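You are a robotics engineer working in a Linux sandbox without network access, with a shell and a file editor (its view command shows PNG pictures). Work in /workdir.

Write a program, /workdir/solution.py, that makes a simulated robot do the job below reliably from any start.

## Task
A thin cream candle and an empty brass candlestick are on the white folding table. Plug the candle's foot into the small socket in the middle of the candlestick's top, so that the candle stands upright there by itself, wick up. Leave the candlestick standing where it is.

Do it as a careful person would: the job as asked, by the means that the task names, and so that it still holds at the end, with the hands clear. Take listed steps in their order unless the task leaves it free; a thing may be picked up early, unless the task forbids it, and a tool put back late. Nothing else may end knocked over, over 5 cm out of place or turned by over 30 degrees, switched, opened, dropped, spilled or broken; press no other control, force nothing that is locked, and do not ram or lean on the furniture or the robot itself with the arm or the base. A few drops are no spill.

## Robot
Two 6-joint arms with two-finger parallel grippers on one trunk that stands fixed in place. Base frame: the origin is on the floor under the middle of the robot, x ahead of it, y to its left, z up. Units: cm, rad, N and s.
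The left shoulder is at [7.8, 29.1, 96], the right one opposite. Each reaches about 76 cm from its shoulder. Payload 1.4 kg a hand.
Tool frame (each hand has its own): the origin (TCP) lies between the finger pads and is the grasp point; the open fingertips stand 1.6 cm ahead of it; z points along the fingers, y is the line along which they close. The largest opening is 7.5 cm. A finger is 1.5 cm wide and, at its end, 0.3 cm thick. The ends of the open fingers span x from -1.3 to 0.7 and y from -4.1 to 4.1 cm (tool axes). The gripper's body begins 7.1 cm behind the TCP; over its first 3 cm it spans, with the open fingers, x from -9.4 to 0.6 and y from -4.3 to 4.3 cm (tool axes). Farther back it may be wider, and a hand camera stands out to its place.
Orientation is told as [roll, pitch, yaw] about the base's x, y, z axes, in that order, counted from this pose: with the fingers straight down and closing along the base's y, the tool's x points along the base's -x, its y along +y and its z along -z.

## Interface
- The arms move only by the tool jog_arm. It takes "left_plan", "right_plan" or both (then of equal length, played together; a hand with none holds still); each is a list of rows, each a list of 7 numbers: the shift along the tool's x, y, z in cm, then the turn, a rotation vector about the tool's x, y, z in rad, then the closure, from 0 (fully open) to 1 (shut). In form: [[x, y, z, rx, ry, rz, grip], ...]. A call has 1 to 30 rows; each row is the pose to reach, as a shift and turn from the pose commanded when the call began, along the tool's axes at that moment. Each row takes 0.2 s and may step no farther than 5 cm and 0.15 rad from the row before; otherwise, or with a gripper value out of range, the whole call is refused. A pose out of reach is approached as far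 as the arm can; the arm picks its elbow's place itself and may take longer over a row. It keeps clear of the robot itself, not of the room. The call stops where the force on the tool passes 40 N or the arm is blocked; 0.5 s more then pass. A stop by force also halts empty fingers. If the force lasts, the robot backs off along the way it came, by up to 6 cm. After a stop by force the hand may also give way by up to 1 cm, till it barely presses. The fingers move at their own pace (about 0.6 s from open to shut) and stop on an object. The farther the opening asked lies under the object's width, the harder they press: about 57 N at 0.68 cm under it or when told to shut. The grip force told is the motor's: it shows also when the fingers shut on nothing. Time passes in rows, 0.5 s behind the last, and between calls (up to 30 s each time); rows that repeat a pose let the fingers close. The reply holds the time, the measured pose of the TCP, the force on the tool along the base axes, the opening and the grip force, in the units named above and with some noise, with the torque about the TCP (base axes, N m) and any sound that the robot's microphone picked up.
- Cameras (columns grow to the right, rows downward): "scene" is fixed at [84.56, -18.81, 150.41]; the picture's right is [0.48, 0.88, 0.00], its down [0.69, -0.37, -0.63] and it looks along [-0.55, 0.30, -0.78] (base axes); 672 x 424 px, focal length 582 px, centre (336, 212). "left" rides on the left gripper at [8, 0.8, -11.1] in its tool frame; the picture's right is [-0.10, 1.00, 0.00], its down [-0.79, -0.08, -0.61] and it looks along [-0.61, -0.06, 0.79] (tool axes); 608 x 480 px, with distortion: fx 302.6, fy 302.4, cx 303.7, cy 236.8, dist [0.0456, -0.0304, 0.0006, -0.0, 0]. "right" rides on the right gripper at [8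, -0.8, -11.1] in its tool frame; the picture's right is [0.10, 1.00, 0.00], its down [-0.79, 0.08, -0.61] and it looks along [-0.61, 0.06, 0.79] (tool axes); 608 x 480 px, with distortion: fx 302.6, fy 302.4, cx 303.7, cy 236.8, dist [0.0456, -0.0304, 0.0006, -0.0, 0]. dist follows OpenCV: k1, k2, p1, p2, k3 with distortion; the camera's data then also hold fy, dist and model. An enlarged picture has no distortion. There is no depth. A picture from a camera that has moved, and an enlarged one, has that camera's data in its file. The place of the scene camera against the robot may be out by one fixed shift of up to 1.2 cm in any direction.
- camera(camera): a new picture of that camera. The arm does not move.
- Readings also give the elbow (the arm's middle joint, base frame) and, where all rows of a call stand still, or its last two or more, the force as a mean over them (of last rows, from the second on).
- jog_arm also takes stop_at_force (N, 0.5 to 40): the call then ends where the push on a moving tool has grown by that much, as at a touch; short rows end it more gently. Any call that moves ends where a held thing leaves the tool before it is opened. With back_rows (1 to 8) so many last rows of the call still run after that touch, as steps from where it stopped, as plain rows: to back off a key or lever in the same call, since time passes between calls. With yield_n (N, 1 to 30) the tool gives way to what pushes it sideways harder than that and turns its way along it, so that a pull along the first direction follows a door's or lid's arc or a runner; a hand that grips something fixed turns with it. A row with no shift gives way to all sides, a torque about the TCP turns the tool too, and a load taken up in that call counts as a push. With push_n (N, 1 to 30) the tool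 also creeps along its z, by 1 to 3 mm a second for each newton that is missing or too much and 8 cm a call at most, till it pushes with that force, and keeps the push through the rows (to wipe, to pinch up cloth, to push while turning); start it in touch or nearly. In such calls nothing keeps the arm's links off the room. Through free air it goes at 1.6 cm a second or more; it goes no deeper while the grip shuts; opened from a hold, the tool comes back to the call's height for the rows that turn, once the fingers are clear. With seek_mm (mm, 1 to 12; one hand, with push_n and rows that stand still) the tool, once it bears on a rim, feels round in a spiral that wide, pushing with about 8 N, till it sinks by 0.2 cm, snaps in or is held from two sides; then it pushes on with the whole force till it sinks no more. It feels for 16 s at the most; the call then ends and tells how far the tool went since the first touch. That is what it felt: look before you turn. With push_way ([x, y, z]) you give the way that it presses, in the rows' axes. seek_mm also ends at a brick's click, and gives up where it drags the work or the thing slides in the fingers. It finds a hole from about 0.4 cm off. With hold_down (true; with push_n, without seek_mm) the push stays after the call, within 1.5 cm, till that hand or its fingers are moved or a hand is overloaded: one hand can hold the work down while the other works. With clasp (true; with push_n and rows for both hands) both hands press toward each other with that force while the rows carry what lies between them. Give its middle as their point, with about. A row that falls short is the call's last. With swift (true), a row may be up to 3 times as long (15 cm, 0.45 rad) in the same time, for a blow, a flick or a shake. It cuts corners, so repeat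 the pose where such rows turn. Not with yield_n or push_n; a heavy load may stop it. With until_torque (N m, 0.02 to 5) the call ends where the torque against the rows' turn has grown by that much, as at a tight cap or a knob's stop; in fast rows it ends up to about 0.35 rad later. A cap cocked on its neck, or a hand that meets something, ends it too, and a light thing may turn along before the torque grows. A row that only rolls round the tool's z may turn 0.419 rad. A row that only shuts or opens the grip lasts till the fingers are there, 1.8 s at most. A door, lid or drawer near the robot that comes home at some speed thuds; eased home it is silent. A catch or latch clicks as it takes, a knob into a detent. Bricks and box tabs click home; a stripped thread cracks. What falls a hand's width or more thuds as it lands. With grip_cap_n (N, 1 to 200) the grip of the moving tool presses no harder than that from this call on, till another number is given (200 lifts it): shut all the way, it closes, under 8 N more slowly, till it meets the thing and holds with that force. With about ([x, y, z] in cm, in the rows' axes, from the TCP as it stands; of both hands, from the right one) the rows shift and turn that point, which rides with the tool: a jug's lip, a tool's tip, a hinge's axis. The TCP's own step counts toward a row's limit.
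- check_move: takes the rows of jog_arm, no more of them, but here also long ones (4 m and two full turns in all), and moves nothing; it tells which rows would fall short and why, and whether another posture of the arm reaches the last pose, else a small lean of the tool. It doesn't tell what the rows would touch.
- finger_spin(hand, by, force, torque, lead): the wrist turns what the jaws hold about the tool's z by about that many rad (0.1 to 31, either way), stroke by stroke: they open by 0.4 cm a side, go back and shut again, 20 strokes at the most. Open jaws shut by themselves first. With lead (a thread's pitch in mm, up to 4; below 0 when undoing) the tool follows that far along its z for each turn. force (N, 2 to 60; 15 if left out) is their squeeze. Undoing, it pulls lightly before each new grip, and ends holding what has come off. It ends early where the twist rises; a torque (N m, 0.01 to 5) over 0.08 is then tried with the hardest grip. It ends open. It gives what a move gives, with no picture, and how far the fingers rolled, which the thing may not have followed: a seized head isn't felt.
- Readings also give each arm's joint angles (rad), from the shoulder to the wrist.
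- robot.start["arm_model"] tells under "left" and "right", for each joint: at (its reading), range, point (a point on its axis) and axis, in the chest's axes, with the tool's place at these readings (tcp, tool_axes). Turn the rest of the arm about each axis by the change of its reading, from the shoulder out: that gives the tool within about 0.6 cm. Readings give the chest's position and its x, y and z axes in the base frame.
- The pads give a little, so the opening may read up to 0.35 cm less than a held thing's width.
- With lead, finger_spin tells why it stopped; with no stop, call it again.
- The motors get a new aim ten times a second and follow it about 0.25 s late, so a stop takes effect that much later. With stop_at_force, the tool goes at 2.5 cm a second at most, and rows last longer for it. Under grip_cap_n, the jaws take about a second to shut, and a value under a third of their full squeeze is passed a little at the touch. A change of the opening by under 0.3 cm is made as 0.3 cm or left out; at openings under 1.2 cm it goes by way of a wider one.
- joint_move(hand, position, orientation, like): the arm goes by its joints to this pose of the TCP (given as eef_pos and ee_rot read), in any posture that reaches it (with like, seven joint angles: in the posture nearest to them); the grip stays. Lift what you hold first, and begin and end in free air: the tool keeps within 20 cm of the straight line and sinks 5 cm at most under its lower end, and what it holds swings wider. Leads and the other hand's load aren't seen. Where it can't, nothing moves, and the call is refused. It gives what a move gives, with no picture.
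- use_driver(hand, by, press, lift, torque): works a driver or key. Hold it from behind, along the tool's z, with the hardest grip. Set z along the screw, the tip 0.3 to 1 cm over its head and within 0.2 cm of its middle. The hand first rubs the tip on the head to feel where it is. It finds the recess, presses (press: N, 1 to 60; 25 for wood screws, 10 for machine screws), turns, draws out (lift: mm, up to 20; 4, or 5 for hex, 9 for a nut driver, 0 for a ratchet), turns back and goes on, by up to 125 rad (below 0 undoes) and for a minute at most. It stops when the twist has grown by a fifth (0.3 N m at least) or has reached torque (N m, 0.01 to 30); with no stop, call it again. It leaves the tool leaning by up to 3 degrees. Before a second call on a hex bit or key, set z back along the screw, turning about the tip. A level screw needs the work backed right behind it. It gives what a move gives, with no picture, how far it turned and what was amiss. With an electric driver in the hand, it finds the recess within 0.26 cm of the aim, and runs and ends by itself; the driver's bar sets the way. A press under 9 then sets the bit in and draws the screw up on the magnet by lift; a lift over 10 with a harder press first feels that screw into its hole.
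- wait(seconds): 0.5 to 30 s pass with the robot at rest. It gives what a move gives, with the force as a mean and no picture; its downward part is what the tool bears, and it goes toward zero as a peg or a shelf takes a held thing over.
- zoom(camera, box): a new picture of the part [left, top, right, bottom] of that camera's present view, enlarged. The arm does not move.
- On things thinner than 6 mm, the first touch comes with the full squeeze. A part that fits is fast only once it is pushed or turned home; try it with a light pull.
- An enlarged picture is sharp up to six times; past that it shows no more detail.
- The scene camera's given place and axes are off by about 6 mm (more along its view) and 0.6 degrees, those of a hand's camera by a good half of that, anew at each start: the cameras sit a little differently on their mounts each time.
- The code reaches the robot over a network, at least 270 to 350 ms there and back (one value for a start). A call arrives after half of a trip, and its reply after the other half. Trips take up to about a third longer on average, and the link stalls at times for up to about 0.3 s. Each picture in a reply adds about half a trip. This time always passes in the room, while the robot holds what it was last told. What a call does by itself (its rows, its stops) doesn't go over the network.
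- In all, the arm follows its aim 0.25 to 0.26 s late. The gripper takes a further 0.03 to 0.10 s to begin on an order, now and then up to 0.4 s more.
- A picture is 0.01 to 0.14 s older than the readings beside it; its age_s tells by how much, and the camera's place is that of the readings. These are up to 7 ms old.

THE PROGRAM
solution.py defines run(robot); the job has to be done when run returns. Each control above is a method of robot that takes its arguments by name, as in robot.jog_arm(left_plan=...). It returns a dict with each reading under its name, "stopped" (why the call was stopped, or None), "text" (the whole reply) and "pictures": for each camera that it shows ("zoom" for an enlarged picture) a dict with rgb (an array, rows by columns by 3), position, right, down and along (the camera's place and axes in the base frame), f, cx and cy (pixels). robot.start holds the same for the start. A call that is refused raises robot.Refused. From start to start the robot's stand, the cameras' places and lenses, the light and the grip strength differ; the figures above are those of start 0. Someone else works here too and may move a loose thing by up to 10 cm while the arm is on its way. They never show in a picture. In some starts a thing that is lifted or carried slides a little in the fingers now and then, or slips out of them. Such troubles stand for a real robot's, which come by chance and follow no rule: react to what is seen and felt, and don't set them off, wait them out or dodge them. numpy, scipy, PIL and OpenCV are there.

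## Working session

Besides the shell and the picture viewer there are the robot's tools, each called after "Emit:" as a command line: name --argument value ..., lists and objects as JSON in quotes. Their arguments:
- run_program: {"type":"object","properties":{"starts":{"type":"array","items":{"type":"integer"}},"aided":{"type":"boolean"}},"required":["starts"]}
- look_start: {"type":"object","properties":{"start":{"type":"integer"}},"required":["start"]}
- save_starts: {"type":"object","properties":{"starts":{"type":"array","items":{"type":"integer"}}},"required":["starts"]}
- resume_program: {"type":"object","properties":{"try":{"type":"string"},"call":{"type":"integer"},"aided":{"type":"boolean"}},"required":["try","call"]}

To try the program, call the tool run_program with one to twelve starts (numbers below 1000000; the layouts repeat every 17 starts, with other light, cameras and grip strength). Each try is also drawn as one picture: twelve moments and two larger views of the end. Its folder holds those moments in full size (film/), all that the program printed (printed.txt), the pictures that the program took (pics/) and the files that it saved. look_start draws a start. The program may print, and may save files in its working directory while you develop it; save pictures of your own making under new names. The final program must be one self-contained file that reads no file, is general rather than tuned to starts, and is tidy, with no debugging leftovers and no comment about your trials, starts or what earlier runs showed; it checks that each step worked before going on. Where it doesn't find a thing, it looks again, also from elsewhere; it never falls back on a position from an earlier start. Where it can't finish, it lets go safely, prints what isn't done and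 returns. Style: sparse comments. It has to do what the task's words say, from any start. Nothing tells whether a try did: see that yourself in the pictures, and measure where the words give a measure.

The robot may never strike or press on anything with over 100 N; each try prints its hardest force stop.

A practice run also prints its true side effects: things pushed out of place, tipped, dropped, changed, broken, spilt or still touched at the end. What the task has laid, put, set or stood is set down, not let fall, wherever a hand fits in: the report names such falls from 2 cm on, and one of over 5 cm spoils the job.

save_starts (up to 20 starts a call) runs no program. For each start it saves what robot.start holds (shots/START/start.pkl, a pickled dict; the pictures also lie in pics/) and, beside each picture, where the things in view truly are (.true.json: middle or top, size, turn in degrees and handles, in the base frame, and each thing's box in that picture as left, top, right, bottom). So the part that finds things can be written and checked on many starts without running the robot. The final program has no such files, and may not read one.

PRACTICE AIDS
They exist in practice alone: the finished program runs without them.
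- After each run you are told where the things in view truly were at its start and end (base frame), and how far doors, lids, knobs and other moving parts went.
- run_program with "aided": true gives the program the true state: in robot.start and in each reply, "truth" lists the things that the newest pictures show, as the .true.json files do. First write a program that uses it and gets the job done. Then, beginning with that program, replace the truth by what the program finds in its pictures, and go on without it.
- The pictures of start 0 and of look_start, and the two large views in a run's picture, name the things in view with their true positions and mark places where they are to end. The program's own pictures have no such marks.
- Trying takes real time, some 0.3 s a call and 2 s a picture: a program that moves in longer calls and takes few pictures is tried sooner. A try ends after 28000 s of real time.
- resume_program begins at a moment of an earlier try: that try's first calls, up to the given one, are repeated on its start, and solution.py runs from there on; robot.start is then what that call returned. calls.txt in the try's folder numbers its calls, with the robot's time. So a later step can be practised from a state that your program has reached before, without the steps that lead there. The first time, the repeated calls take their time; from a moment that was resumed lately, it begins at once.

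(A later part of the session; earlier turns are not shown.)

View /workdir/runs/043_start138/film.png

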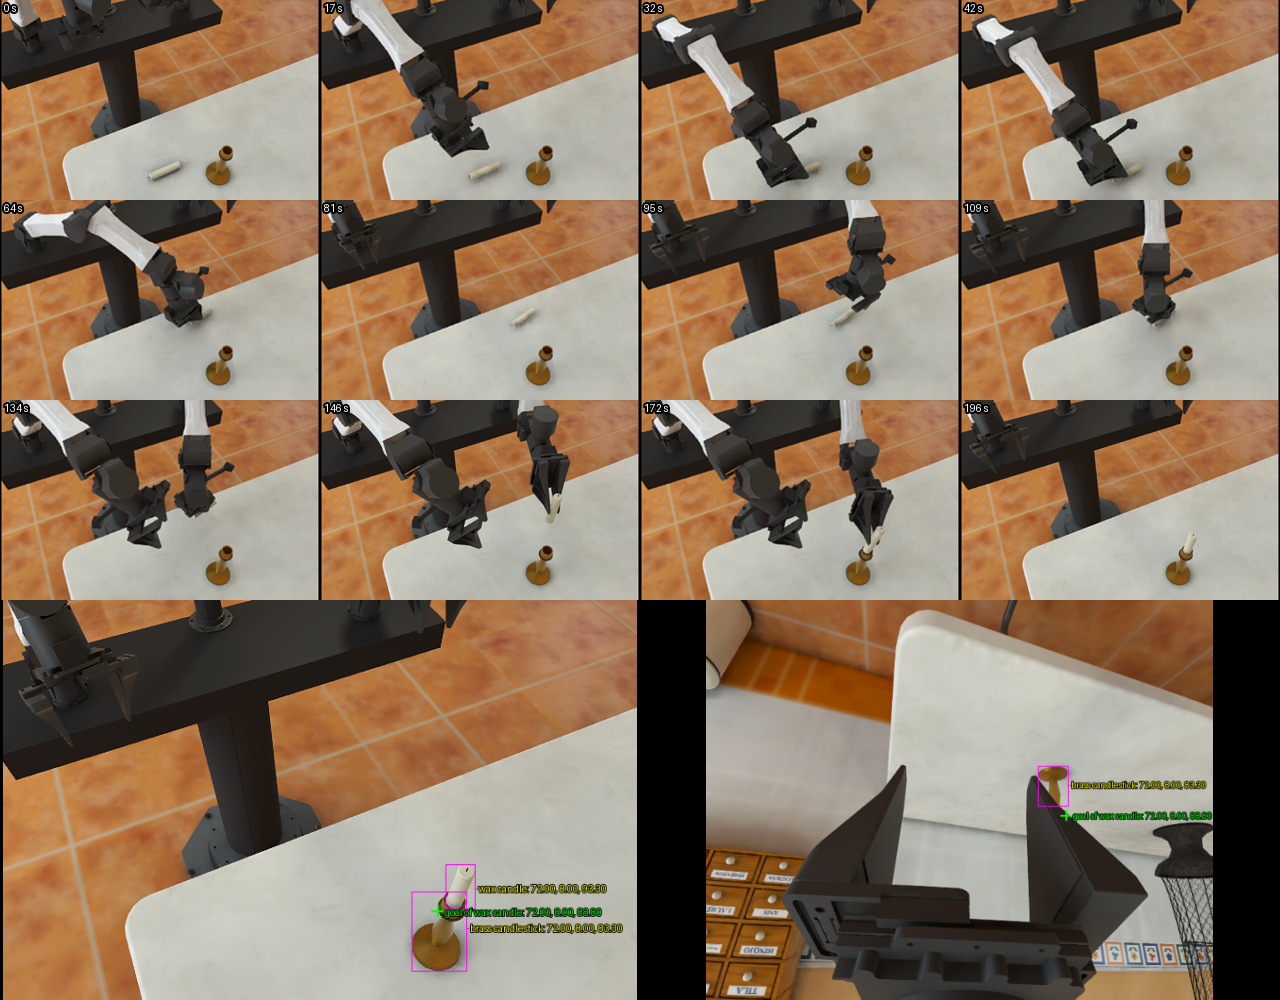

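View /workdir/runs/043_start146/film.png

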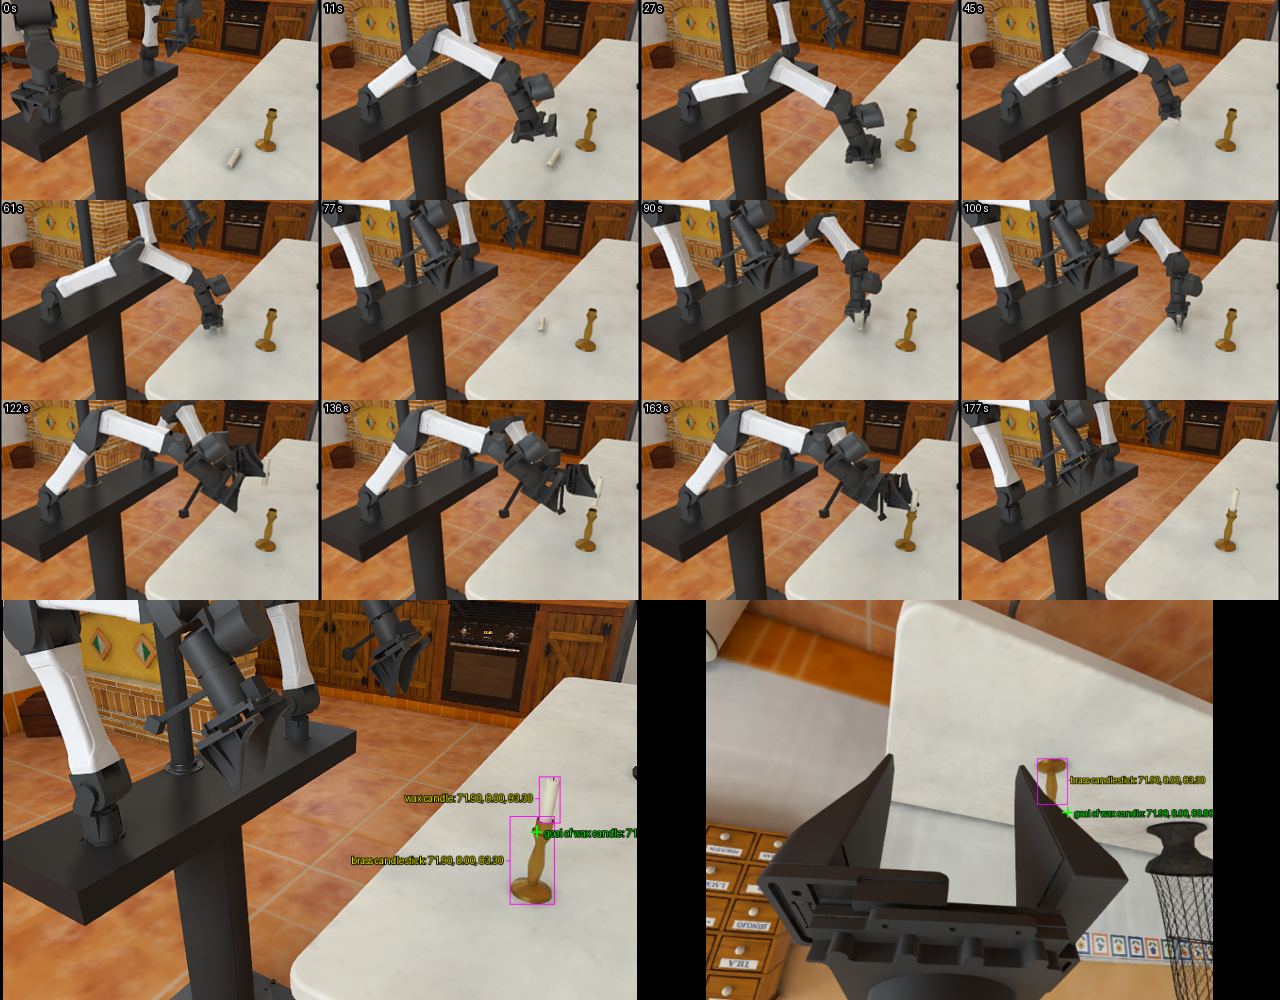

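```bash
cd /workdir && md5sum runs/043_start1*/solution.py | awk '{print $1}' | sort | uniq -c
```

```text
     12 a83d35b722472be7c6b9a5be1256154a
```

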